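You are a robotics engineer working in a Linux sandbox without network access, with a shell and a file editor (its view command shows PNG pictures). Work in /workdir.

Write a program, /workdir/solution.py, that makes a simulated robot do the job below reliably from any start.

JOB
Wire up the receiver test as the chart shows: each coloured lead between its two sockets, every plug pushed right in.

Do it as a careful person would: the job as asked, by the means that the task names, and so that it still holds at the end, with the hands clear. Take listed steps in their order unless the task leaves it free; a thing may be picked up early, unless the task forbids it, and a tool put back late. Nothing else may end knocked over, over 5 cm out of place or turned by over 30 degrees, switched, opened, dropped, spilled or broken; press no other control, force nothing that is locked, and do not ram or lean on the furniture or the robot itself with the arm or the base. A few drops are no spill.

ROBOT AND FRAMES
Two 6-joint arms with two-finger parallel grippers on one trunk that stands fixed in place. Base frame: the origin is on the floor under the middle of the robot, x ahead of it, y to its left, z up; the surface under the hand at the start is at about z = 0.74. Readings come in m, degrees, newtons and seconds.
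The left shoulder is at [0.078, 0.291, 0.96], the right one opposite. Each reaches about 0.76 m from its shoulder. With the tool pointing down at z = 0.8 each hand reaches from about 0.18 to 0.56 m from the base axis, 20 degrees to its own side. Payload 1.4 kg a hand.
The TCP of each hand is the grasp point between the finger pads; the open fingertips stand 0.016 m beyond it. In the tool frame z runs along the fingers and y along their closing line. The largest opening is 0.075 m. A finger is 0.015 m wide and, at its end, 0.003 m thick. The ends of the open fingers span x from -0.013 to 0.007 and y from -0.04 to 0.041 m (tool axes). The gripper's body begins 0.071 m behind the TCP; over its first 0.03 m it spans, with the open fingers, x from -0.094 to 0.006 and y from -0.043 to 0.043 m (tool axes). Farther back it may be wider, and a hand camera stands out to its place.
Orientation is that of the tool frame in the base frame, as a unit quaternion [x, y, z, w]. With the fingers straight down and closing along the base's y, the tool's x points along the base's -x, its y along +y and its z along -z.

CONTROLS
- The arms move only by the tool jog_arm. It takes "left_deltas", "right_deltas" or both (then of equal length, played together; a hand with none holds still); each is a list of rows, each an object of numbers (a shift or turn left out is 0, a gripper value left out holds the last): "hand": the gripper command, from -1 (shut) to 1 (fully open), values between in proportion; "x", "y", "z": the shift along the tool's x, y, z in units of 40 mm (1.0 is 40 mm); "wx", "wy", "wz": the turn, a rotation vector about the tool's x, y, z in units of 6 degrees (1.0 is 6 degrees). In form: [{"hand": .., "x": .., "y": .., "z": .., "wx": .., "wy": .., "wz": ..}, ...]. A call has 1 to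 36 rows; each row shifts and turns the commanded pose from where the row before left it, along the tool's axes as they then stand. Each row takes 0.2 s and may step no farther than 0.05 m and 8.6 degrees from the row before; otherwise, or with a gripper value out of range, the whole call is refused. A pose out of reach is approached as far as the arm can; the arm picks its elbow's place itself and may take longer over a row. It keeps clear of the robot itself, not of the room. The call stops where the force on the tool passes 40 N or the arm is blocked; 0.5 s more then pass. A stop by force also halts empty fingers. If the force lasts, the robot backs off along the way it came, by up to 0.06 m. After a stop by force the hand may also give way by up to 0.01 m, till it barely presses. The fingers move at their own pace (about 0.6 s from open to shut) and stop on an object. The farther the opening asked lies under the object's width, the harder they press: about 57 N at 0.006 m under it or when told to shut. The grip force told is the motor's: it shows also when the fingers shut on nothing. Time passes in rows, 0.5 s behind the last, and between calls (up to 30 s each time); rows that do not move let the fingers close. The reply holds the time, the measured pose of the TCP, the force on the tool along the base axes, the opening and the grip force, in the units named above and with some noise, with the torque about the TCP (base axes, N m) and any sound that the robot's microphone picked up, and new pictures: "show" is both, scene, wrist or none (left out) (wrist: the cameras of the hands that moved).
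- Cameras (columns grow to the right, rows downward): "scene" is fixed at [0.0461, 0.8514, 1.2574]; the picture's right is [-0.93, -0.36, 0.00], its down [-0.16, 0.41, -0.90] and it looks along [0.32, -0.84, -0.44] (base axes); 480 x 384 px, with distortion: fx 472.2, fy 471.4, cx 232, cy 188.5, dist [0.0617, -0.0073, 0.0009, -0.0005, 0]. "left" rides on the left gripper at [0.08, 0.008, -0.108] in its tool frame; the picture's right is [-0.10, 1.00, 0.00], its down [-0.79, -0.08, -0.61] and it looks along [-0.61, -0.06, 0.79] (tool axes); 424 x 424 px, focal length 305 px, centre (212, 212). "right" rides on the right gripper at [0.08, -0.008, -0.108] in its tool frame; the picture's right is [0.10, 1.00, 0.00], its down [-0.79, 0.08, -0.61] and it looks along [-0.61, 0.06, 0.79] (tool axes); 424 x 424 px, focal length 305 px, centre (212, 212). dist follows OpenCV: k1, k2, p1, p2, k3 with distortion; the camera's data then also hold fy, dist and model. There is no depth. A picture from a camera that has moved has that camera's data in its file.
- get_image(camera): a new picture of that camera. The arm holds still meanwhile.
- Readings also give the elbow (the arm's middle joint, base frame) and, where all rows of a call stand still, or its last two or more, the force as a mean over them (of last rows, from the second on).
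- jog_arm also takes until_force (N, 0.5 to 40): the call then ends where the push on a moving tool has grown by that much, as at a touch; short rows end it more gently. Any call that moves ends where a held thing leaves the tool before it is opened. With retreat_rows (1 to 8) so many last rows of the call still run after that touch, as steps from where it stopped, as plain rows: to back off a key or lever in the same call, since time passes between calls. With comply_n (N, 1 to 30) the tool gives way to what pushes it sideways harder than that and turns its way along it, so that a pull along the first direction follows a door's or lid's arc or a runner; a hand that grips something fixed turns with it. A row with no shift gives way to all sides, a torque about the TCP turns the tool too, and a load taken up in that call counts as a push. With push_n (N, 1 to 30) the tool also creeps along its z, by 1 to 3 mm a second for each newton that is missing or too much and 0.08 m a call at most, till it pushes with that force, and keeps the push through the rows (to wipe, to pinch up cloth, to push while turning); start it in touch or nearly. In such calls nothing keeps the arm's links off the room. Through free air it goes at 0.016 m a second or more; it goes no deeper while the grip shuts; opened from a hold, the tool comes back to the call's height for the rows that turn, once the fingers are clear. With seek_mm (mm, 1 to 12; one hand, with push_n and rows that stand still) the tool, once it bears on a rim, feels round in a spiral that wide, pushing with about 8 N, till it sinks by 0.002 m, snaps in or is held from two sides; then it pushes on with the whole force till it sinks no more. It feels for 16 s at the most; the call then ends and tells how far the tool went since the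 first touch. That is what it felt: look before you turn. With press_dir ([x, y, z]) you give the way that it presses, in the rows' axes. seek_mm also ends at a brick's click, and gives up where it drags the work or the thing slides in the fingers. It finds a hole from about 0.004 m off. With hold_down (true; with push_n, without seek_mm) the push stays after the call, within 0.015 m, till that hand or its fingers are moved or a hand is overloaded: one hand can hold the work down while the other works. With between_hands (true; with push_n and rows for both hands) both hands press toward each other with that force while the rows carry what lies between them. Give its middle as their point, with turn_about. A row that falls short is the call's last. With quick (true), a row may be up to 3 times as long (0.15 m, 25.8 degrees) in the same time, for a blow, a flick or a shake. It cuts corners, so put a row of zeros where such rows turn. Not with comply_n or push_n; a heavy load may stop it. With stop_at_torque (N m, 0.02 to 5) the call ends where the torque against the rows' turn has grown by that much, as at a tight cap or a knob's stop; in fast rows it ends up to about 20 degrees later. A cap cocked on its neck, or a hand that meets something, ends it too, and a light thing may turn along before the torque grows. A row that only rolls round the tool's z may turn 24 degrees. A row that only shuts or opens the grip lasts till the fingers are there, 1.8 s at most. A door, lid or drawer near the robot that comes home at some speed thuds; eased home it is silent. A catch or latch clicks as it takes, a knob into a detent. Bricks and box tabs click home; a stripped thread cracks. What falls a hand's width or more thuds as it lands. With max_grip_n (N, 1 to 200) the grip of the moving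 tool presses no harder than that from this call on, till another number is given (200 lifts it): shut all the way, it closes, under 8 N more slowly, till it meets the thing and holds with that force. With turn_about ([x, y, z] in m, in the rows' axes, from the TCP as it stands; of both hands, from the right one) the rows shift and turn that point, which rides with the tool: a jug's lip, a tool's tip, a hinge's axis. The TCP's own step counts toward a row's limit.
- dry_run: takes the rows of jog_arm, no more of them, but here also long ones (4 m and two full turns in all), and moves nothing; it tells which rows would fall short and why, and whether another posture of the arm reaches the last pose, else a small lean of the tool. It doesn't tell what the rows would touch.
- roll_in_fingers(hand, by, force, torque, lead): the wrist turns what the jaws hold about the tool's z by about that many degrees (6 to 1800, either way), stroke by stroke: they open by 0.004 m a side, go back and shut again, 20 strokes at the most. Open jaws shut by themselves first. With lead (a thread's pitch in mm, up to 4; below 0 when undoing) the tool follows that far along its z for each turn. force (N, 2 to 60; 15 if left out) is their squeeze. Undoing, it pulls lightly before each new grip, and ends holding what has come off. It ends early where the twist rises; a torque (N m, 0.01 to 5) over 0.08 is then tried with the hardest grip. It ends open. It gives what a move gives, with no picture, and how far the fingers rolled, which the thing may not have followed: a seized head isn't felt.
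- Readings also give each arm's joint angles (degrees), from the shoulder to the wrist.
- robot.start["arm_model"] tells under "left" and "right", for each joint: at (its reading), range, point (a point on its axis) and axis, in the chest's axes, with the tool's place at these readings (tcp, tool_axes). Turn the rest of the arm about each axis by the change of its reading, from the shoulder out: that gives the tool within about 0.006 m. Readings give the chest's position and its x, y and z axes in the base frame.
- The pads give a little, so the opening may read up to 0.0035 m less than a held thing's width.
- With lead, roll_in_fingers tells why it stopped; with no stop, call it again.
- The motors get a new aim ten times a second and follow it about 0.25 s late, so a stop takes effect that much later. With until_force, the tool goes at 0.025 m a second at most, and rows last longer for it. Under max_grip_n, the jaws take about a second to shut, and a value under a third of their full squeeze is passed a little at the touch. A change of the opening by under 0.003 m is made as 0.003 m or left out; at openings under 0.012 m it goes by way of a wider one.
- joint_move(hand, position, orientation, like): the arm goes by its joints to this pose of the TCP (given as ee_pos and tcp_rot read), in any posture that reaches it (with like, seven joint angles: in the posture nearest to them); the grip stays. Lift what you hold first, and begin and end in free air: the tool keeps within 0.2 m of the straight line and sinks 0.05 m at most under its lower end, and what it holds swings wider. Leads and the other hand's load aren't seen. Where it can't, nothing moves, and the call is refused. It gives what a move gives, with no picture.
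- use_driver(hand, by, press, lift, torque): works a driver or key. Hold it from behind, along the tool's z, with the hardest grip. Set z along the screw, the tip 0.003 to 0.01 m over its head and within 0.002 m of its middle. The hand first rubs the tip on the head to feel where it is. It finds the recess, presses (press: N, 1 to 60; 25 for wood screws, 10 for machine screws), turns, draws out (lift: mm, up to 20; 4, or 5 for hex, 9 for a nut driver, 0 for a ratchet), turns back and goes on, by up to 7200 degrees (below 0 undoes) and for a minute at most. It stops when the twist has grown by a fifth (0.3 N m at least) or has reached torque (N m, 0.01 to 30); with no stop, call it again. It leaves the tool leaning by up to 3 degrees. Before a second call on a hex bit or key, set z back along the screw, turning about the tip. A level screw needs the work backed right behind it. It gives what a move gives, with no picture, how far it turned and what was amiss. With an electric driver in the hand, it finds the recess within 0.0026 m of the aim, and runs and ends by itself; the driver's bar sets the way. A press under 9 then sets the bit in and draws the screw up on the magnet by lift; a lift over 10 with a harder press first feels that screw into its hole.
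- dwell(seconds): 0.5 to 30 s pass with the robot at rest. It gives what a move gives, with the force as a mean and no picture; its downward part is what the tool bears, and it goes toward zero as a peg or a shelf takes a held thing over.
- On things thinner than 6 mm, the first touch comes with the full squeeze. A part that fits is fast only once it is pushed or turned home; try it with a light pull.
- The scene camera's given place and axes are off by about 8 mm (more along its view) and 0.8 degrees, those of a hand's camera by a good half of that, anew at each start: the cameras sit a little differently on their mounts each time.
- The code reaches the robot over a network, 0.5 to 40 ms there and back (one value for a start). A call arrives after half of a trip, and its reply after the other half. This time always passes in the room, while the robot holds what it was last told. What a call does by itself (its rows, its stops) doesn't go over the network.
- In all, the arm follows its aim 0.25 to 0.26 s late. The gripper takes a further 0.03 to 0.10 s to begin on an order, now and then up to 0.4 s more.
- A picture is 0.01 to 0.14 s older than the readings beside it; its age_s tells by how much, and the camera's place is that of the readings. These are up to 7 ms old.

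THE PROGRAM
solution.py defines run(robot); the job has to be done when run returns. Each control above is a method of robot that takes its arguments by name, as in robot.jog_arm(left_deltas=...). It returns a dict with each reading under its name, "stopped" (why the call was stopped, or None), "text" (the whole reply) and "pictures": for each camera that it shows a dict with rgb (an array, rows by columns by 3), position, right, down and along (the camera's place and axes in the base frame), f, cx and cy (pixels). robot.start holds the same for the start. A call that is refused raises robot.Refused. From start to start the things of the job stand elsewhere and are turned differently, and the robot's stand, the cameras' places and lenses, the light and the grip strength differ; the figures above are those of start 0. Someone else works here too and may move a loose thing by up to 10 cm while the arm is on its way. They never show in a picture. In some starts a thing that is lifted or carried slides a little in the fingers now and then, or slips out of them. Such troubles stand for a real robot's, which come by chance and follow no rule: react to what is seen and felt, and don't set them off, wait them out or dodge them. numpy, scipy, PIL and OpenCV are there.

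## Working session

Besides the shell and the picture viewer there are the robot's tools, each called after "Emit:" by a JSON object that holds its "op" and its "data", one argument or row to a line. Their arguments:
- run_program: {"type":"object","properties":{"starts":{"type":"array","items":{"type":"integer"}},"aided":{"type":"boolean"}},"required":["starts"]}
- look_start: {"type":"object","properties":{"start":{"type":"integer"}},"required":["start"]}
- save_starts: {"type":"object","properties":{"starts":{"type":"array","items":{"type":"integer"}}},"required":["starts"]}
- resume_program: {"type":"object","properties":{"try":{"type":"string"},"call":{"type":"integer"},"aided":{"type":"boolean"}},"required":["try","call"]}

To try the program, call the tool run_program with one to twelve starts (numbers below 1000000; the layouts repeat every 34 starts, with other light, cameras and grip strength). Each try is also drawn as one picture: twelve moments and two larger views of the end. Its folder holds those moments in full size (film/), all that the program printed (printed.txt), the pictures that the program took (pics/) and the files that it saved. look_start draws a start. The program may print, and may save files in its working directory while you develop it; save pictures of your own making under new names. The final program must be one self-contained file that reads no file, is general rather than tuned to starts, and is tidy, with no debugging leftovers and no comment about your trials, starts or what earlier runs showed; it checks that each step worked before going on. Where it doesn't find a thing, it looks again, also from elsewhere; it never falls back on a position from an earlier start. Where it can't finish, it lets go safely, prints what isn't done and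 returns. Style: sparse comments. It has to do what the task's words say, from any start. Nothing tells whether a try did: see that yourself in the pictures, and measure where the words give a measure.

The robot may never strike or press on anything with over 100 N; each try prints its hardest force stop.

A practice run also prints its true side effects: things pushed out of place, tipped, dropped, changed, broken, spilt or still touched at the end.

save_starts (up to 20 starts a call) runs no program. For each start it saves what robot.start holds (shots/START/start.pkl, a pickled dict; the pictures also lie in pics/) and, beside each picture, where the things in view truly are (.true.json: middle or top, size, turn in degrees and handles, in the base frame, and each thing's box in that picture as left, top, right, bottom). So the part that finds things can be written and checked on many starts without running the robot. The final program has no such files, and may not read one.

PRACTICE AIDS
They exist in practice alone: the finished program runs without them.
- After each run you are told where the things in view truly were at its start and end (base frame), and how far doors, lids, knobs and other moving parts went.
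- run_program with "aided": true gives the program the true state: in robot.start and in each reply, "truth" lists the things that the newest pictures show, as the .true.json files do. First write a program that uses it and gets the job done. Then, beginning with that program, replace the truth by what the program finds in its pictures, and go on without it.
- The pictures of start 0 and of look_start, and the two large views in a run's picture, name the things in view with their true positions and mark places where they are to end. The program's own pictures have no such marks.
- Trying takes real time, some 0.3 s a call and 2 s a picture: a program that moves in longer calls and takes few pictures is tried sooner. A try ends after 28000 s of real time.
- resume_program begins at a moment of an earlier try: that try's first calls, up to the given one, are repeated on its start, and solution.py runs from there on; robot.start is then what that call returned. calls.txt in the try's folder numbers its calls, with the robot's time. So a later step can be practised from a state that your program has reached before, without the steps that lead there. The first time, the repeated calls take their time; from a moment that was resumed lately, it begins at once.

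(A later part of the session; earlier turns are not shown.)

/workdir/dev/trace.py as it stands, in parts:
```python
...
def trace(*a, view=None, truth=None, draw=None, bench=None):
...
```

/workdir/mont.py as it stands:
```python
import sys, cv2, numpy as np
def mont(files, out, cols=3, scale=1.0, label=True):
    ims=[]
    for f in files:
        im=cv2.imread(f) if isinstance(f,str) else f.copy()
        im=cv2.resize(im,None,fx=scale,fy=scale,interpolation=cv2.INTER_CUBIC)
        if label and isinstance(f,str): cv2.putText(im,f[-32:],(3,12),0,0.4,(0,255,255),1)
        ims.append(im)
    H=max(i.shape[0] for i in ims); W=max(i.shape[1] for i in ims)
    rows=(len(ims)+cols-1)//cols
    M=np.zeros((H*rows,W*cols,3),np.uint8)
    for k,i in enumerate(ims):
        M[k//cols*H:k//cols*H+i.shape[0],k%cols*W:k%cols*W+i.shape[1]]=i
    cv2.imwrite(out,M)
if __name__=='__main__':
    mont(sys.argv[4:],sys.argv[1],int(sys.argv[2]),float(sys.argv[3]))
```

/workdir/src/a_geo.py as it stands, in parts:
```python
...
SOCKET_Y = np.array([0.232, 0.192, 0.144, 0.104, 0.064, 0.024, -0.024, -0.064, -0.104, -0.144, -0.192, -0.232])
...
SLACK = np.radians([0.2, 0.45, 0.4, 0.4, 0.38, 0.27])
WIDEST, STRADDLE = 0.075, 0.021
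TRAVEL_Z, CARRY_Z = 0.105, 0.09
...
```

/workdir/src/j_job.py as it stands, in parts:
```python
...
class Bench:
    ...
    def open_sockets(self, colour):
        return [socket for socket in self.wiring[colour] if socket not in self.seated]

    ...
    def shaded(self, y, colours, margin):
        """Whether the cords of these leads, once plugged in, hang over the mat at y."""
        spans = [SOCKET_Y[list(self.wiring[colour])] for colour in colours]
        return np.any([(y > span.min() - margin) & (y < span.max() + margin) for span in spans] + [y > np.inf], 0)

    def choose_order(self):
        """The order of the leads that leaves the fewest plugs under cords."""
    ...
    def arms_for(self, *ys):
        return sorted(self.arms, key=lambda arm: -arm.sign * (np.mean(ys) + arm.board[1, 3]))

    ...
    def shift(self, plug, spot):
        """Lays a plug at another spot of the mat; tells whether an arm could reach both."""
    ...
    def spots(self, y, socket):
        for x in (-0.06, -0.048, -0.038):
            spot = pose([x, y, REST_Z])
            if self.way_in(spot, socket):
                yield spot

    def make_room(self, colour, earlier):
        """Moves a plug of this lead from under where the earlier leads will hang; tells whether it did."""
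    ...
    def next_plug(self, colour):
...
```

```bash
cd /workdir; cat src/j_job.py; cat build.py; cat dev/trace.py; cat dev/lib.py
```

```text
Plug = namedtuple('Plug', 'colour T view')
INSERTING = (grip(38, -0.0085), grip(34, -0.0075))
SHIFTING = [grip(pitch, tip) for pitch in (38, 30, 20, 10, 0) for tip in (-0.004, 0.003, -0.009)]


class Bench:
    def __init__(self, robot):
        self.arms = [Arm(robot, 'left'), Arm(robot, 'right')]
        self.wiring, self.order, self.loose, self.seated = {}, None, [], set()

    def park(self):
        move_both({arm: [inv(arm.board) @ hand_pose([0.29, 0.31 * arm.sign, 0.95], 20)] for arm in self.arms})

    def find_board(self):
        move_both({arm: [raised(arm.read, 0.98)] for arm in self.arms})
        given, found = {}, {}
        for y, z, pitch in ((0.13, 0.94, 37), (0.2, 0.99, 30), (0.11, 0.92, 46), (0.25, 0.95, 38)):
            move_both({arm: [hand_pose([0.31, y * arm.sign, z], pitch)] for arm in self.arms}, look=True)
            for arm in self.arms:
                view = arm.picture()
                board = search_board(view)
                camera, given[arm] = view.T, inv(arm.read) @ view.T
                if arm.mount is None:
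                    arm.mount = find_mount([view], given[arm])
                if board is not None and arm.mount is not None:
                    found[arm] = inv(board) @ camera @ inv(arm.mount), arm.q
                trace('search', arm.side, board is not None, arm.mount is not None, view=view)
            if len(found) == 2 and all(np.array_equal(q, arm.q) for arm, (_, q) in found.items()):
                break
        else:
            raise Setback('the instruments were not found')
        boards = [arm.read @ inv(tool) for arm, (tool, _) in found.items()]
        x, y, _ = np.mean(boards, 0)[:3, 3]
        for arm, (tool, _) in found.items():
            arm.board = pose([x, y, MAT_HEIGHT], turn('z', np.mean([heading(board) for board in boards])))
            arm.learn(tool)

    def read_chart(self):
        self.wiring = dict(red=(0, 3), black=(1, 2), yellow=(4, 6), green=(5, 7), blue=(8, 11), white=(9, 10))

    def open_sockets(self, colour):
        return [socket for socket in self.wiring[colour] if socket not in self.seated]

    def plugs(self, colour):
        return [plug for plug in self.loose if plug.colour == colour]

    def survey(self):
        """Looks for the loose plugs, from more places if some are missing."""
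        sightings = []
        for x, y, z, pitch in ((-0.11, 0.155, 0.16, 0), (-0.12, 0.24, 0.17, 0), (-0.12, 0.11, 0.2, -12), (-0.13, 0.2, 0.2, -25)):
            move_both({arm: [hand_pose([x, y * arm.sign, z], pitch)] for arm in self.arms}, look=True)
            for arm in self.arms:
                view = arm.look()
                shares = colour_shares(view)
                for colour in self.wiring:
                    for rank, T in enumerate(lying_plugs(view, shares, colour)):
                        aside = abs(T[1, 3] - view.T[1, 3]) + 0.2 * (rank > 1) + (not view.fixed)
                        sightings.append((aside, Plug(colour, T, view)))
            self.loose = []
            for _, plug in sorted(sightings, key=lambda s: s[0]):
                known = self.plugs(plug.colour)
                if len(known) < len(self.open_sockets(plug.colour)) and not any(same_plug(plug.T, k.T) for k in known):
                    self.loose.append(plug)
            trace('survey', *['%s %.0f,%.0f,%.0f' % (p.colour[:3], *p.T[:2, 3] * 1000, heading(p.T)) for p in sorted(self.loose, key=lambda p: -p.T[1, 3])])
            if len(self.loose) + len(self.seated) == 12:
                break
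        self.park()

    def shaded(self, y, colours, margin):
        """Whether the cords of these leads, once plugged in, hang over the mat at y."""
        spans = [SOCKET_Y[list(self.wiring[colour])] for colour in colours]
        return np.any([(y > span.min() - margin) & (y < span.max() + margin) for span in spans] + [y > np.inf], 0)

    def choose_order(self):
        """The order of the leads that leaves the fewest plugs under cords."""
        ys = np.arange(-0.32, 0.321, 0.004)

        def effort(order):
            ways = [np.abs(ys[~self.shaded(ys, order[:k], 0.018)] - plug.T[1, 3]).min()
                    for k, colour in enumerate(order) for plug in self.plugs(colour)]
            return sum(way + 0.05 for way in ways if way > 0.003)

        return min(itertools.permutations(self.wiring), key=effort)

    def arms_for(self, *ys):
        return sorted(self.arms, key=lambda arm: -arm.sign * (np.mean(ys) + arm.board[1, 3]))

    def can_pick(self, arm, T, hold):
        goal = T @ hold
        return clears_boxes(goal) and arm.reaches([raised(goal, TRAVEL_Z), shifted(goal, [-0.003, 0, -0.002])])

    def way_in(self, T, socket):
        """An arm and a grip that take a plug from T into the socket, or None."""
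        for hold, arm in itertools.product(INSERTING, self.arms_for(T[1, 3], SOCKET_Y[socket])):
            goals = [pose(SOCKETS[socket] + [x, 0, z]) @ hold for x, z in ((STANDOFF, 0.03), (STANDOFF, 0), (HOME + 0.005, 0))]
            if self.can_pick(arm, T, hold) and arm.reaches(goals, 26):
                return arm, hold
        return None

    def shift(self, plug, spot):
        """Lays a plug at another spot of the mat; tells whether an arm could reach both."""
        for hold, arm in itertools.product(SHIFTING, self.arms_for(plug.T[1, 3], spot[1, 3])):
            for tilt in (0, 8, 16):
                rest = shifted(spot, [0, 0, 0.0004 * tilt]) @ pose([0, 0, 0], turn('y', -tilt))
                if clears_boxes(rest @ hold):
                    if self.can_pick(arm, plug.T, hold) and self.can_pick(arm, rest, hold):
                        trace('SHIFT', plug.colour, np.round(plug.T[:2, 3] * 1000), np.round(spot[:2, 3] * 1000), arm.side, tilt)
                        lay(arm, plug.colour, pick(arm, plug, hold), rest)
                        return True
                    break
        return False

    def spots(self, y, socket):
        for x in (-0.06, -0.048, -0.038):
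            spot = pose([x, y, REST_Z])
            if self.way_in(spot, socket):
                yield spot

    def make_room(self, colour, earlier):
        """Moves a plug of this lead from under where the earlier leads will hang; tells whether it did."""
        plugs = sorted(self.plugs(colour), key=lambda plug: plug.T[1, 3])
        now = [plug.T[1, 3] for plug in plugs]
        if len(plugs) < 2 or not self.shaded(np.array(now), earlier, 0.016).any():
            return False
        ys = np.r_[now, np.arange(-0.32, 0.321, 0.002)]
        others = np.array([plug.T[1, 3] for plug in self.loose if plug.colour != colour] + [1])
        ys = ys[~self.shaded(ys, earlier, 0.021) & (np.abs(ys[:, None] - others).min(1) > 0.022)]
        pairs = [(a, b) for a, b in itertools.product(ys, ys) if 0.022 < b - a < 0.12]
        if not pairs:
            return False
        pair = min(pairs, key=lambda pair: sum(abs(y - old) + 0.05 * (y != old) for y, old in zip(pair, now)))
        k = int(pair[1] > now[1] or pair[0] == now[0])
        socket = self.wiring[colour][1 - k]
        return any(self.shift(plugs[k], spot) for spot in self.spots(pair[k], socket))

    def next_plug(self, colour):
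        plugs, sockets = sorted(self.plugs(colour), key=lambda plug: -plug.T[1, 3]), self.open_sockets(colour)
        if len(plugs) < 2:
            return plugs[0], min(sockets, key=lambda socket: abs(SOCKET_Y[socket] - plugs[0].T[1, 3]))

        def strain(k, j):
            apart = (SOCKET_Y[sockets[j]] - plugs[1 - k].T[1, 3]) * (1 - 2 * k)
            return max(0, apart - 0.1) + 0.05 * (k != j) + (apart < 0.025)

        k, j = min(itertools.product((0, 1), (0, 1)), key=lambda kj: strain(*kj))
        return plugs[k], sockets[j]

    def step(self):
        todo = [colour for colour in self.order if self.open_sockets(colour) and self.plugs(colour)]
        if not todo:
            raise Setback('no loose plug in sight')
        if len(self.open_sockets(todo[0])) == 2:
            for colour in todo[1:]:
                under = any(self.shaded(plug.T[1, 3], todo[:1], 0.016) for plug in self.plugs(colour))
                if under and self.make_room(colour, self.order[:self.order.index(colour)]):
                    return
        plug, socket = self.next_plug(todo[0])
        way = self.way_in(plug.T, socket)
        if way:
            arm, hold = way
            trace('SEAT', plug.colour, np.round(plug.T[:2, 3] * 1000), socket, arm.side)
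            seat(arm, plug.colour, pick(arm, plug, hold), socket)
            self.seated.add(socket)
        elif not any(self.shift(plug, spot) for spot in self.spots(plug.T[1, 3], socket)):
            raise Setback('no arm reaches the %s plug' % plug.colour)

    def recover(self):
        for arm in self.arms:
            if arm.tool()[2, 3] < TRAVEL_Z + 0.02:
                try:
                    let_go(arm)
                except Setback:
                    pass

    def work(self):
        self.find_board()
        self.read_chart()
        setbacks = 0
        while len(self.seated) < 12 and setbacks < 6:
            self.survey()
            trace('STEP', bench=self)
            self.order = self.order or self.choose_order()
            try:
                self.step()
            except Setback as setback:
                trace('SETBACK', setback)
                setbacks += 1
                self.recover()


def run(robot):
    bench = Bench(robot)
    try:
        bench.work()
    except Setback as setback:
        print('Stopped:', setback)
    bench.park()
    print('Plugs seated: %d of 12' % len(bench.seated))
import sys, glob, re
s=''.join(open(f).read() for f in sorted(glob.glob('/workdir/src/[a-y]_*.py')))
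if sys.argv[1]=='final':
    s=''.join(l for l in s.splitlines(True) if not l.lstrip().startswith('trace('))
else:
    res=repr(open(sys.argv[2],'rb').read()) if len(sys.argv)>2 else 'None'
    s+='\nMAX_STEPS = %s\nRESUME = %s\n'%(sys.argv[1],res)+open('/workdir/dev/trace.py').read()
compile(s,'solution.py','exec'); open('/workdir/solution.py','w').write(s)


import os, pickle, time, traceback
np.set_printoptions(precision=4, suppress=True, linewidth=200)
_T = dict(f=open('log.txt', 'w'), n=0, robot=None, t=0, calls=0, truth=[], t0=time.time(), steps=0)
def trace(*a, view=None, truth=None, draw=None, bench=None):
    a = list(a)
    if view is not None:
        _T['n'] += 1; view.n = _T['n']; os.makedirs('views', exist_ok=True); a.append('#%d' % view.n)
        pickle.dump(dict(rgb=cv2.imencode('.png', view.rgb)[1], T=view.T, tool=getattr(view, 'tool', None), gap=view.gap, truth=_T['truth']), open('views/%03d.pkl' % view.n, 'wb'))
    if draw is not None:
        pickle.dump(draw[1], open('views/%03d.T' % draw[0].n, 'wb'))
    if truth is not None and _T['truth'] and _T.get('B') is not None:
        arm, colour, T = truth
        c = [(place(inv(_T['B']), t['centre']), t) for t in _T['truth'] if t['name'].startswith(colour + ' banana')]
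        if c:
            p, t = min(c, key=lambda c: np.linalg.norm(c[0] - T[:3, 3])); a += ['| true-est', np.round((p - T[:3, 3]) * 1000, 1), t.get('tilt')]
    if bench is not None:
        _T['steps'] += 1
        pickle.dump(dict(seated=bench.seated, order=bench.order, wiring=bench.wiring, arms=[{k: getattr(m, k) for k in ('board', 'offsets', 'error', 'mount', 'spread')} for m in bench.arms], start=_T['start'], B=_T.get('B')), open('state%02d.pkl' % _T['steps'], 'wb'))
        a.append(_T['steps'])
        if _T['steps'] > MAX_STEPS: raise KeyboardInterrupt
    print('%4d %6.1f' % (_T['calls'], _T['t']), *a, file=_T['f'], flush=True)
class _Robot:
    def __init__(s, r): s.r = r; s.start = dict(r.start); s.Refused = r.Refused
    def __getattr__(s, k):
        def f(**kw):
            r = getattr(s.r, k)(**kw); _T['calls'] += 1; _T['t'] = r.get('time', _T['t'])
            if r.get('truth'): _T['truth'] = r['truth']
            if r.get('stopped'): trace('STOPPED', r['stopped'])
            for l in r['text'].split('\n'):
                if l.startswith('heard') or (k != 'dry_run' and 'reach' in l): trace('TEXT', l)
            return r
        return f
def _board(T):
    V0 = dict(red=(.304, .246), yellow=(.194, .136), black=(.084, .026), blue=(-.026, -.084), green=(-.136, -.194), white=(-.246, -.304)); P, V = [], []
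    for c, v in V0.items():
        t = sorted({tuple(t['centre']) for t in T if t['name'] == c + ' banana plug'}, key=lambda t: -t[1])
        if len(t) == 2: P += t; V += v
    if len(P) < 4: return None
    a = np.polyfit(V, np.array(P)[:, :2], 1); u = a[0] / np.linalg.norm(a[0]); n = np.array([u[1], -u[0]])
    return pose(np.r_[a[1] + 0.063 * n, 0.749], turn('z', np.degrees(np.arctan2(n[1], n[0]))))
_run = run
def run(robot):
    r = _Robot(robot)
    if 'arm_model' not in r.start and RESUME:
        S = pickle.loads(RESUME); r.start.update(S['start']); _T['B'] = S['B']
        def restore(b):
            b.seated, b.order, b.wiring = S['seated'], S['order'], S['wiring']
            for m, d in zip(b.arms, S['arms']): m.__dict__.update(d)
        Bench.find_board = restore; Bench.read_chart = lambda b: None
    else:
        _T['B'] = _board(r.start.get('truth') or [])
    _T['start'] = {k: r.start[k] for k in ('arm_model', 'chest position', 'chest axes')}
    try: _run(r)
    except KeyboardInterrupt: print('step limit')
    except Exception: trace(traceback.format_exc()); print(traceback.format_exc()[-500:])
    trace('END real %.0f s' % (time.time() - _T['t0']))
import json, pickle, glob, sys, os
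sys.path.insert(0,'/workdir')
from mont import mont
for f in sorted(glob.glob('/workdir/src/[a-y]_*.py')): exec(compile(open(f).read(), f, 'exec'))
np.set_printoptions(precision=4, suppress=True, linewidth=170)
def load(f):
    f=f.replace('.png','')
    d=json.load(open(f+'.json')); d['rgb']=cv2.imread(f+'.png')[:,:,::-1].copy(); return d
def draw(view, pts=(), scale=2, gamma=1.0):
    im=cv2.resize((255*(view.rgb[:,:,::-1]/255.)**gamma).astype(np.uint8),None,fx=scale,fy=scale,interpolation=cv2.INTER_CUBIC)
    for uv,col in pts:
        for u,v in np.reshape(uv,(-1,2)):
            if abs(u)<2000 and abs(v)<2000: cv2.circle(im,(int((u+.5)*scale*16-8),int((v+.5)*scale*16-8)),12,col,-1,cv2.LINE_AA,4)
    return im
```

View /workdir/runs/017_start8/film.png

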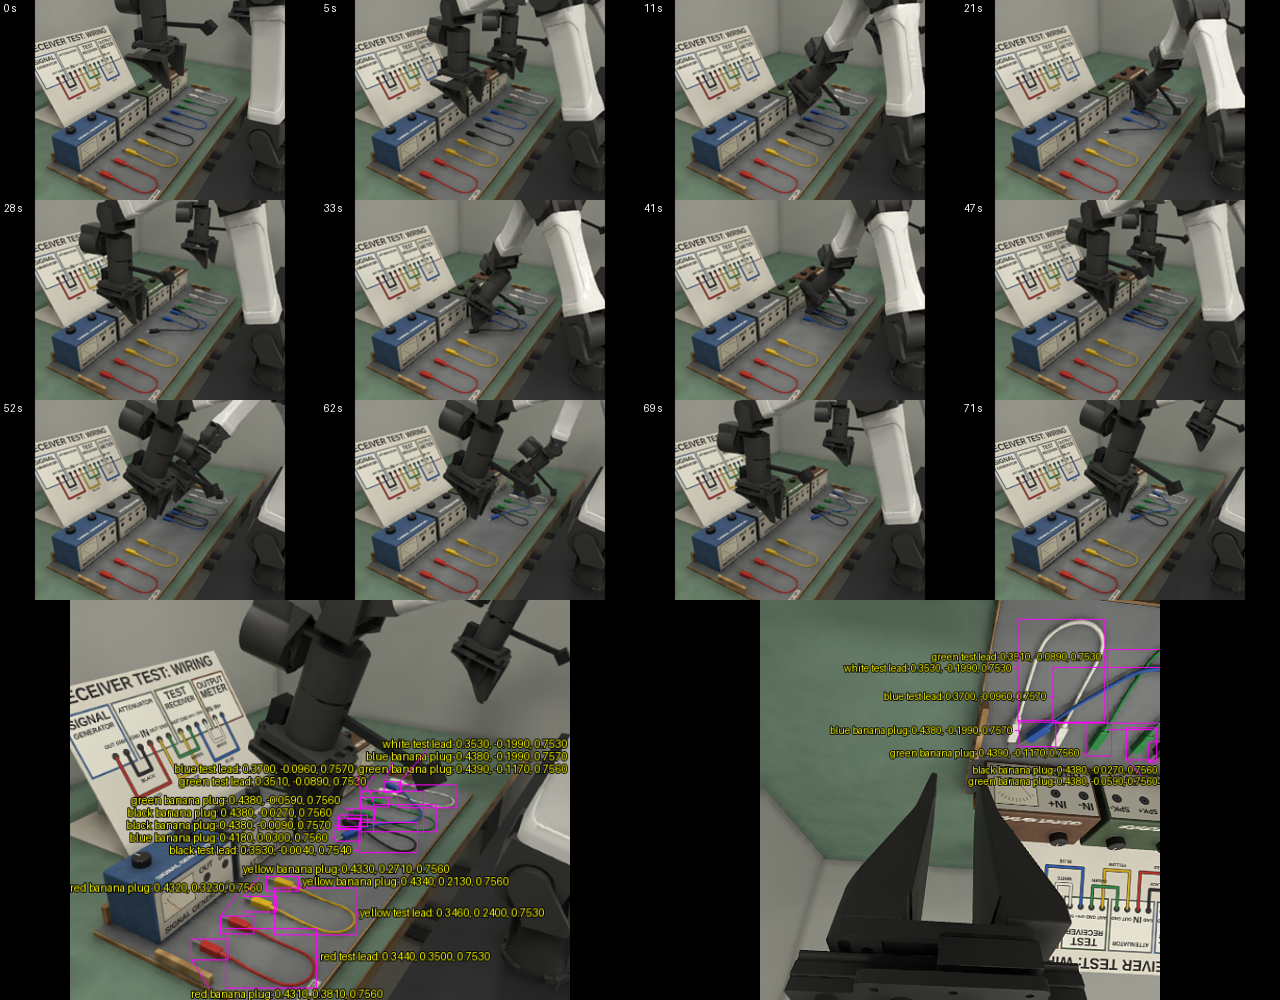

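```bash
cd /workdir; ls runs/017_start8 runs/017_start8/film; ls runs; ls start0/pics
```

```text
runs/017_start8:
calls.txt
film
film.png
log.txt
pics
printed.txt
solution.py
state01.pkl
state02.pkl
state03.pkl
state04.pkl
views

runs/017_start8/film:
00_0s.png
01_5s.png
02_11s.png
03_21s.png
04_28s.png
05_33s.png
06_41s.png
07_47s.png
08_52s.png
09_62s.png
10_69s.png
11_71s.png
003_start0
004_start0
005_start0
006_start0
006_start2
007_start0
008_start0
009_start0
010_start8
011_start8
012_start8
013_start8
014_start8
015_start8
016_start1
016_start12
016_start14
016_start18
016_start21
016_start25
016_start3
016_start30
016_start33
016_start5
016_start7
016_start9
017_start8
000_left.json
000_left.png
000_right.json
000_right.png
000_scene.json
000_scene.png
```

```bash
cd /workdir; python3 - <<'E'
s=open('src/j_job.py').read()
a=s.index('    def shaded('); b=s.index('    def arms_for(')
s=s[:a]+'''    def order(self):
        """The middle leads go first, and inner ones before those that span them."""
        ends = {colour: SOCKET_Y[list(sockets)] for colour, sockets in self.wiring.items()}
        return sorted(ends, key=lambda colour: abs(ends[colour].sum()) + np.ptp(ends[colour]) - 0.01 * ends[colour].sum())

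    def shade(self, y, colours):
        """How far a plug at y would lie under the cords of these leads, once they are plugged in."""
        spans = [SOCKET_Y[list(self.wiring[colour])] for colour in colours]
        return sum(np.maximum(0, np.minimum(y - span.min(), span.max() - y) + ELBOW_ROOM) for span in spans)

    def crowding(self, y, colour):
        return sum(np.maximum(0, ELBOW_ROOM - np.abs(y - plug.T[1, 3])) for plug in self.loose if plug.colour != colour)

'''+s[b:]
a=s.index('    def make_room('); b=s.index('    def next_plug(')
s=s[:a]+'''    def make_room(self, colour, earlier):
        """Moves a plug of this lead from under where the earlier leads will hang; tells whether it did."""
        plugs = sorted(self.plugs(colour), key=lambda plug: plug.T[1, 3])
        now = np.array([plug.T[1, 3] for plug in plugs])
        ys = np.r_[now, np.arange(-0.32, 0.321, 0.002)]
        pairs = np.stack(np.meshgrid(ys, ys), -1).reshape(-1, 2)
        width = pairs[:, 1] - pairs[:, 0]
        pinch = np.c_[self.shade(pairs, earlier), self.crowding(pairs, colour), np.clip(width, ELBOW_ROOM, 0.12) - width]
        pair = pairs[((pinch ** 2).sum(1) / 0.0006 + (np.abs(pairs - now) + 0.05 * (pairs != now)).sum(1)).argmin()]
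        k = int(pair[1] > now[1] or pair[0] == now[0])
        socket = self.wiring[colour][1 - k]
        return pair[k] != now[k] and any(self.shift(plugs[k], spot) for spot in self.spots(pair[k], socket))

'''+s[b:]
s=s.replace('''        todo = [colour for colour in self.order if self.open_sockets(colour) and self.plugs(colour)]''','''        order = self.order()
        todo = [colour for colour in order if self.open_sockets(colour) and self.plugs(colour)]''')
s=s.replace('''                under = any(self.shaded(plug.T[1, 3], todo[:1], 0.016) for plug in self.plugs(colour))
                if under and self.make_room(colour, self.order[:self.order.index(colour)]):''','''                under = [self.shade(plug.T[1, 3], todo[:1]) > 0.008 for plug in self.plugs(colour)]
                if len(under) == 2 and any(under) and self.make_room(colour, order[:order.index(colour)]):''')
s=s.replace("            self.order = self.order or self.choose_order()\n","")
s=s.replace("self.wiring, self.order, self.loose, self.seated = {}, None, [], set()","self.wiring, self.loose, self.seated = {}, [], set()")
open('src/j_job.py','w').write(s)
s=open('src/a_geo.py').read()
s=s.replace("WIDEST, STRADDLE = 0.075, 0.021","WIDEST, STRADDLE, ELBOW_ROOM = 0.075, 0.021, 0.025")
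open('src/a_geo.py','w').write(s)
s=open('dev/trace.py').read()
s=s.replace("order=bench.order, ","").replace("b.seated, b.order, b.wiring = S['seated'], S['order'], S['wiring']","b.seated, b.wiring = S['seated'], S['wiring']")
open('dev/trace.py','w').write(s)
E
python3 build.py 10
```

```text
(no output)
```

Emit:
{"op": "run_program", "data": {
  "starts": [8],
  "aided": true
}}

```text
start 8: the program ran to its end; ended at 207 s after 173 calls; force stops 3, the hardest at 40 N; side effects: none; picture: runs/018_start8/film.png
truly, at the start (base frame, m): red test lead middle [0.344, 0.35, 0.753]; red banana plug middle [0.431, 0.381, 0.756], turned -89.0 degrees; red banana plug middle [0.432, 0.323, 0.756], turned -89.0 degrees; black test lead middle [0.348, 0.13, 0.753]; black banana plug middle [0.435, 0.161, 0.756], turned -89.0 degrees; black banana plug middle [0.436, 0.103, 0.756], turned -89.0 degrees; yellow test lead middle [0.346, 0.24, 0.753]; yellow banana plug middle [0.433, 0.271, 0.756], turned -89.0 degrees; yellow banana plug middle [0.434, 0.213, 0.756], turned -89.0 degrees; green test lead middle [0.351, -0.089, 0.753]; green banana plug middle [0.438, -0.059, 0.756], turned -89.0 degrees; green banana plug middle [0.439, -0.117, 0.756], turned -89.0 degrees; blue test lead middle [0.349, 0.02, 0.753]; blue banana plug middle [0.436, 0.051, 0.756], turned -89.0 degrees; blue banana plug middle [0.437, -0.007, 0.756], turned -89.0 degrees; white test lead middle [0.353, -0.199, 0.753]
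truly, at the end (base frame, m): red test lead middle [0.344, 0.35, 0.753]; red banana plug middle [0.431, 0.381, 0.756], turned -89.0 degrees; red banana plug middle [0.432, 0.323, 0.756], turned -89.0 degrees; black test lead middle [0.35, 0.177, 0.753]; black banana plug middle [0.436, 0.189, 0.756], turned -97.0 degrees; black banana plug middle [0.438, 0.164, 0.756], turned -83.0 degrees; yellow test lead middle [0.365, 0.186, 0.755]; yellow banana plug middle [0.437, 0.266, 0.756], turned -54.0 degrees; yellow banana plug middle [0.456, 0.142, 0.756], turned -95.0 degrees; green test lead middle [0.351, -0.089, 0.753]; green banana plug middle [0.438, -0.059, 0.756], turned -89.0 degrees; green banana plug middle [0.439, -0.117, 0.756], turned -89.0 degrees; blue test lead middle [0.352, -0.028, 0.753]; blue banana plug middle [0.44, -0.013, 0.756], turned -95.0 degrees; blue banana plug middle [0.438, -0.036, 0.756], turned -78.0 degrees; white test lead middle [0.353, -0.199, 0.753]
step limit
```

```bash
cd /workdir; grep -v -e ' dry ' -e ' both ' -e ' look ' -e ' settle' runs/018_start8/log.txt | cut -c1-220
```

```text
   2    2.9 search left True True #1
   2    2.9 search right True True #2
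   3    5.4 survey red -63,304,-1 red -63,246,0 yel -62,195,-0 yel -63,136,2 bla -63,84,0 bla -64,26,2 blu -63,-25,-1 blu -64,-84,0 gre -63,-136,0 gre -63,-194,-0 whi -63,-246,-1 whi -63,-304,1
   4    8.0 STEP 1
   8    8.0 SHIFT black [-63.  84.] [-60. 112.] left 0
   9   10.2 move left [-76.  84.  69.] off [ 2.8 -2.1  0.3] None
   9   10.2 plug [-63.4  84.    7.3] [-0.2 -0.3 -0.2] 53 60 | true-est [ 0.8 -0.  -0.3] 90
  10   11.2 move left [-76.  84.  37.] off [ 0.5 -1.6 -0.1] None
  10   11.2 plug [-63.3  83.9   7.3] [ 0.1 -0.7 -0.2] 44 60 | true-est [ 0.6  0.1 -0.3] 90
  11   12.2 move left [-76.  84.  19.] off [-0.7  0.5  3.1] None
  16   15.8 STOPPED stopped in row 1 (left hand): the force on the tool passed its limit at 40 N (the readings are from after the stop); the commanded pose is now the measured one
  16   15.8 gripped 0.0109 [-1.5 -2.8  4.9] | true-est [ 1.6  0.  -0.3] 90
  17   17.9 move left [-74. 112.  44.] off [ 0.  -1.4 -3.3] None
  17   17.9 lay | true-est [ -4.9 -27.9 -16.4] 90
  18   19.1 move left [-74. 112.  24.] off [-1.4 -0.3 -1. ] None
  20   21.5 move left [-76. 110. 105.] off [-1.2  0.5 -1.4] None
  21   23.4 survey red -63,304,-2 red -63,246,0 yel -63,194,-0 yel -63,136,1 bla -63,83,-1 bla -64,26,2 blu -63,-25,-0 blu -63,-84,1 gre -63,-136,0 gre -63,-194,-0 whi -63,-246,1 whi -63,-304,1
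  22   26.1 STEP 2
  26   26.1 SHIFT black [-63.  83.] [-60. 112.] left 0
  27   28.3 move left [-76.  84.  69.] off [-0.7  2.9 -2.5] None
  27   28.3 plug [-62.8  83.4   7.3] [-0.1 -0.3 -1.3] 44 60 | true-est [ 0.1 -0.4 -0.3] 90
  28   29.3 move left [-76.  84.  37.] off [-1.3 -0.1 -1.9] None
  28   29.3 plug [-62.4  83.1   7.1] [-0.1 -0.7 -1.4] 36 60 | true-est [-0.3 -0.1 -0.1] 90
  29   30.5 move left [-75.  83.  19.] off [-2.   0.8  3.6] None
  34   34.1 STOPPED stopped in row 1 (left hand): the force on the tool passed its limit at 40 N (the readings are from after the stop); the commanded pose is now the measured one
  34   34.1 gripped 0.0112 [-3.8 -4.   5.4] | true-est [0.8 0.1 0.9] 91
  35   36.3 move left [-77. 112.  44.] off [-1.5  0.1 -3.8] None
  35   36.3 lay | true-est [-0.8 -0.   0.8] 89
  36   37.2 move left [-77. 112.  24.] off [-0.7 -0.4 -0.7] None
  38   39.8 move left [-77. 110. 105.] off [ 0.3  0.7 -3.9] None
  39   41.8 survey red -63,304,-1 red -63,246,-0 yel -63,194,-1 yel -63,136,2 bla -62,112,-0 bla -62,29,-14 blu -63,-25,-0 blu -64,-84,2 gre -63,-136,0 gre -63,-194,0 whi -64,-246,-0 whi -63,-304,1
  40   44.4 STEP 3
  44   44.4 SHIFT black [-62.  29.] [-60.  88.] left 0
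  45   46.8 move left [-74.  32.  69.] off [-2.4  3.6 -3.8] None
  45   46.8 plug [-61.5  28.5   7.1] [ -0.   -0.1 -14.2] 52 60 | true-est [ 0.  -0.5 -0.1] 90
  46   47.8 move left [-74.  32.  37.] off [-3.   0.6 -3. ] None
  46   47.8 plug [-61.4  28.4   7. ] [  0.   -0.2 -14.3] 4 60 | true-est [-0.1 -0.4  0. ] 90
  46   47.8 SETBACK the black plug is not where it was
  48   50.0 move left [-80.  32. 105.] off [-1.2  0.3 -3.6] None
  49   52.0 survey red -63,304,-1 red -63,246,0 yel -63,194,-1 yel -63,136,2 bla -62,112,-1 bla -62,29,-14 blu -63,-25,-0 blu -63,-83,0 gre -64,-136,-0 gre -63,-194,0 whi -64,-246,-0 whi -64,-304,1
  50   54.5 STEP 4
  54   54.5 SHIFT black [-62.  29.] [-60.  88.] left 0
  55   56.9 move left [-74.  32.  69.] off [ 0.1 -0.4 -3.2] None
  55   56.9 plug [-61.6  28.5   6.9] [ -0.   -0.3 -14.4] 52 60 | true-est [ 0.  -0.5  0.1] 90
  56   57.9 move left [-74.  32.  37.] off [-0.3  0.3 -0.2] None
  56   57.9 plug [-61.4  28.3   6.9] [ -0.   -0.5 -14.8] 7 60 | true-est [-0.1 -0.3  0.1] 90
  56   57.9 SETBACK the black plug is not where it was
  58   60.2 move left [-77.  31. 105.] off [-1.9  0.9 -3.7] None
  59   62.3 survey red -63,304,-1 red -63,246,0 yel -63,194,-1 yel -63,136,2 bla -62,112,-1 bla -62,29,-14 blu -63,-25,-1 blu -64,-84,0 gre -63,-136,0 gre -64,-194,-0 whi -64,-246,2 whi -64,-304,1
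  60   64.9 STEP 5
  64   64.9 SHIFT black [-62.  29.] [-60.  88.] left 0
  65   67.3 move left [-74.  32.  69.] off [-2.6  1.5 -3. ] None
  65   67.3 plug [-61.5  28.5   7. ] [ -0.   -0.2 -14.3] 53 60 | true-est [-0.  -0.5 -0. ] 90
  66   68.3 move left [-74.  32.  37.] off [-2.2  2.1 -0. ] None
  66   68.3 plug [-61.5  28.3   7. ] [  0.   -0.4 -14.5] 6 60 | true-est [-0.1 -0.4 -0. ] 90
  66   68.3 SETBACK the black plug is not where it was
  68   70.6 move left [-80.  32. 105.] off [-2.9  1.2 -1.6] None
  69   72.5 survey red -68,310,2 red -68,250,1 yel -66,196,-0 yel -65,137,4 bla -64,113,1 bla -63,29,-12 blu -63,-25,-1 blu -63,-83,1 gre -63,-136,0 gre -63,-194,1 whi -63,-246,0 whi -64,-304,1
  70   75.1 STEP 6
  74   75.1 SHIFT black [-63.  29.] [-60.  88.] left 0
  75   77.5 move left [-76.  32.  69.] off [ 2.5 -1.  -0.7] None
  75   77.5 plug [-62.6  28.6   6.7] [ -0.2   0.3 -14.8] 44 60 | true-est [ 1.1 -0.6  0.3] 90
  76   78.5 move left [-75.  32.  36.] off [ 2.6 -0.  -1.3] None
  76   78.5 plug [-62.5  28.4   6.9] [  0.1   0.5 -14.4] 26 60 | true-est [ 1.  -0.4  0.1] 90
  77   79.5 move left [-75.  32.  19.] off [-0.7 -0.7  3. ] None
  82   83.3 gripped 0.0109 [-1.2 -4.5  4.2] | true-est [1.2 0.3 2. ] 92
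  83   85.6 move left [-74.  88.  43.] off [ -2.9  -1.6 -12.2] None
  83   85.6 lay | true-est [1.  0.1 1.7] 92
  84   86.6 move left [-74.  88.  23.] off [-4.1 -0.3 -0.4] None
  90   92.2 move left [-73.  85. 105.] off [-2.3 -0.2 -9.3] None
  91   94.2 survey red -68,310,1 red -69,250,0 yel -66,197,-1 yel -65,137,4 bla -64,113,-5 bla -63,87,6 blu -63,-25,-1 blu -63,-83,1 gre -63,-136,-0 gre -64,-194,-0 whi -64,-246,1 whi -64,-304,1
  92   96.8 STEP 7
  96   96.8 SHIFT blue [-63. -83.] [ -60. -112.] right 0
  97   99.6 move right [-76. -83.  69.] off [ 3.  -3.1  2.5] None
  97   99.6 plug [-63.5 -83.5   7.4] [0.1 0.1 1.3] 35 60 | true-est [ 0.2 -0.5 -0.4] 90
  98  100.6 move right [-76. -84.  37.] off [ 2.7 -3.8  1.2] None
  98  100.6 plug [-63.3 -83.2   7.3] [0.1 0.2 1.1] 23 60 | true-est [ 0.1 -0.8 -0.3] 90
  99  101.5 move right [-76. -83.  19.] off [ 1.9 -1.3  2.9] None
 104  105.3 gripped 0.0109 [0.3 1.4 5. ] | true-est [ 0.1 -0.2  0.7] 91
 105  107.7 move right [ -72. -112.   44.] off [-5.6 -2.8 -7.3] None
 105  107.7 lay | true-est [-0.3  0.1  0.9] 90
 106  108.6 move right [ -72. -112.   24.] off [-1.5  0.7  0.1] None
 108  111.2 move right [ -73. -110.  105.] off [-4.  -3.1 -8.9] None
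 109  112.8 survey red -64,304,-1 red -63,246,1 yel -63,194,-2 yel -63,136,2 bla -62,113,-8 bla -60,87,4 blu -63,-28,12 blu -63,-111,1 gre -63,-135,0 gre -63,-194,-1 whi -64,-246,0 whi -64,-304,1
 110  115.4 STEP 8
 114  115.4 SHIFT blue [-63. -28.] [-60. -88.] left 0
 115  118.2 move left [-75. -30.  69.] off [ 3.1  0.2 -1.4] None
 115  118.2 plug [-62.8 -27.7   7.4] [ 0.1 -0.  11.6] 48 60 | true-est [ 0.4 -0.3 -0.4] 90
 116  119.2 move left [-75. -30.  37.] off [ 1.1  1.2 -2.7] None
 116  119.2 plug [-62.8 -27.8   7.6] [ 0.1  0.1 11.2] 39 60 | true-est [ 0.4 -0.2 -0.6] 90
 117  120.1 move left [-75. -30.  19.] off [0.6 2.6 2.9] None
 122  123.9 gripped 0.0109 [-2.1  1.5  5. ] | true-est [ 0.8 -0.2  0.4] 91
 123  126.4 move left [-75. -88.  44.] off [-2.2 -4.3 -6.2] None
 123  126.4 lay | true-est [-0.6 -0.1  0.8] 89
 124  127.4 move left [-75. -88.  24.] off [ 0.4 -3.5 -0.2] None
 130  132.7 move left [-74. -89. 105.] off [-1.3  4.2 -9.9] None
 131  134.7 survey red -64,305,-1 red -64,246,-0 yel -63,194,-1 yel -63,136,2 bla -62,113,-7 blu -61,-90,-7 blu -63,-113,11 bla -73,-123,-159 gre -63,-136,0 gre -64,-194,0 whi -64,-246,-0 whi -64,-304,1
 132  137.4 STEP 9
 134  137.4 SEAT yellow [-63. 136.] 4 left
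 135  139.3 move left [-80. 135.  69.] off [-0.1  4.2  1.7] None
 135  139.3 plug [-63.1 136.    7.1] [0.  0.1 1.7] 38 60 | true-est [ 0.2 -0.  -0.1] 90
 136  140.3 move left [-80. 135.  37.] off [-0.6  1.6  1.5] None
 136  140.3 plug [-63.2 136.    7.2] [0.1 0.2 1.3] 37 60 | true-est [ 0.4 -0.  -0.2] 90
 137  141.3 move left [-80. 136.  19.] off [-1.3  0.6  3.5] None
 142  145.0 gripped 0.0112 [-2.3 -2.8  5.2] | true-est [ 0.3 -0.1  1.8] 92
 143  147.4 move left [-66.  64.  69.] off [  0.    1.9 -11.1] None
 143  147.4 held [-1.2  0.  -0.5] [0.  1.5 0. ] | true-est [-1.  -0.5  5. ] 91
 144  149.8 tip [  0.2  -2.1 -13.2] aim [0. 0.] target [0. 0.] | true-est [-1.2 -0.7  6. ] 92
 145  152.3 tip [ 0.7  0.1 -1.9] aim [ 1.7 11. ] target [0. 0.] | true-est [-2.7 -0.6  7. ] 92
 146  154.9 tip [ 0.4 -0.3  0. ] aim [ 1.7 12.2] target [0.   0.25] | true-est [-1.4 -0.3  7. ] 92
 147  157.6 tip [ 0.   0.1 -0.1] aim [ 2.1 12.8] target [0.25 0.75] | true-est [-1.  -0.6  6.2] 92
 148  160.1 tip [0.1 0.5 0.9] aim [ 1.9 14. ] target [0.  1.5] | true-est [-1.1 -0.1  6.1] 92
 149  162.7 tip [-0.   1.2  1.7] aim [ 1.1 14.5] target [-0.5   1.75] | true-est [-1.  -0.8  6.2] 91
 150  165.3 tip [0.1 0.1 2.6] aim [ 0.  14.5] target [-0.75  1.75] | true-est [-1.1 -0.7  6.3] 91
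 151  167.8 tip [ 0.1 -2.8  2.7] aim [-0.9 13.3] target [-1.25  1.  ] | true-est [-1.2 -0.8  6.4] 92
 152  170.4 tip [-0.2 -2.4 -0.4] aim [-0.1 12.5] target [-1.25  1.  ] | true-est [-0.9 -0.3  6.3] 92
 153  172.9 tip [-0.3  3.1 -2.1] aim [ 2.9 11.2] target [ 1.25 -1.  ] | true-est [-0.7 -0.6  6. ] 92
 154  175.5 tip [ 0.3 -1.   2.7] aim [-0.2 14. ] target [-1.    1.25] | true-est [-1.4 -0.6  6.3] 92
 155  178.1 tip [-0.4  1.2 -2.9] aim [ 1.8 11. ] target [ 1. -1.] | true-est [-0.6  0.2  6.6] 91
 156  180.6 tip [0.2 0.7 0.9] aim [ 1.9 12.2] target [ 1.25 -0.75] | true-est [-1.3 -0.5  6.1] 92
 157  183.2 tip [ 0.   0.1 -0.8] aim [ 1.9 11.1] target [ 1. -1.] | true-est [-1.1 -0.7  5.9] 92
 158  185.7 tip [ 0.1 -1.5  0.6] aim [ 0.2 13. ] target [-1.25  1.  ] | true-est [-1.2 -0.1  6.3] 92
 159  188.3 tip [-0.1  3.8 -1.6] aim [ 3.1 11.5] target [ 1.5  -0.75] | true-est [-0.9 -0.3  6.7] 92
 160  189.2 move left [-64.  66.  81.] off [ -4.2   1.3 -11.3] None
 160  189.2 SETBACK the yellow plug found no hole
 162  191.3 move left [-68.  68. 105.] off [-2.2  2.4 -6.9] None
 163  193.2 survey red -64,304,-1 red -64,246,-0 yel -59,189,37 bla -62,113,-9 bla -60,87,6 yel -43,65,-6 blu -61,-89,-7 blu -64,-112,11 gre -64,-136,-0 gre -64,-194,0 whi -64,-246,-0 whi -64,-304,1
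 164  195.9 STEP 10
 166  195.9 SEAT yellow [-43.  65.] 4 left
 167  198.0 move left [-60.  67.  69.] off [-2.4  1.3 -3.9] None
 167  198.0 plug [-43.8  65.3   7.3] [-0.   0.2 -6.3] 43 60 | true-est [ 1.9 -0.7 -0.3] 90
 168  199.0 move left [-61.  67.  37.] off [-2.4  1.7 -3.6] None
 168  199.0 plug [-42.9  64.6   6.6] [-0.1  0.1 -6.3] 44 60 | true-est [0.9 0.  0.4] 90
 169  200.2 STOPPED stopped in row 2 (left hand): the force on the tool passed its limit at 40 N (the readings are from after the stop); the commanded pose is now the measured one
 169  200.2 move left [-60.  67.  18.] off [ 2.  -2.5  3.7] stopped in row 2 (left hand): the force on the tool passed its limit at 40 N (the readings are from after the stop); the commanded pose is now the measured one
 169  200.2 SETBACK stopped in row 2 (left hand): the force on the tool passed its limit at 40 N (the readings are from after the stop); the commanded pose is now the measured one
 171  202.7 move left [-58.  64. 105.] off [-1.7  2.  -2.2] None
 172  204.7 survey red -69,310,1 red -68,250,1 yel -62,191,37 bla -65,113,-7 yel -44,65,-2 blu -61,-89,-7 blu -64,-112,10 bla -70,-124,2 gre -64,-135,0 gre -64,-194,0 whi -64,-246,-0 whi -64,-304,2
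 173  207.4 END real 264 s
```

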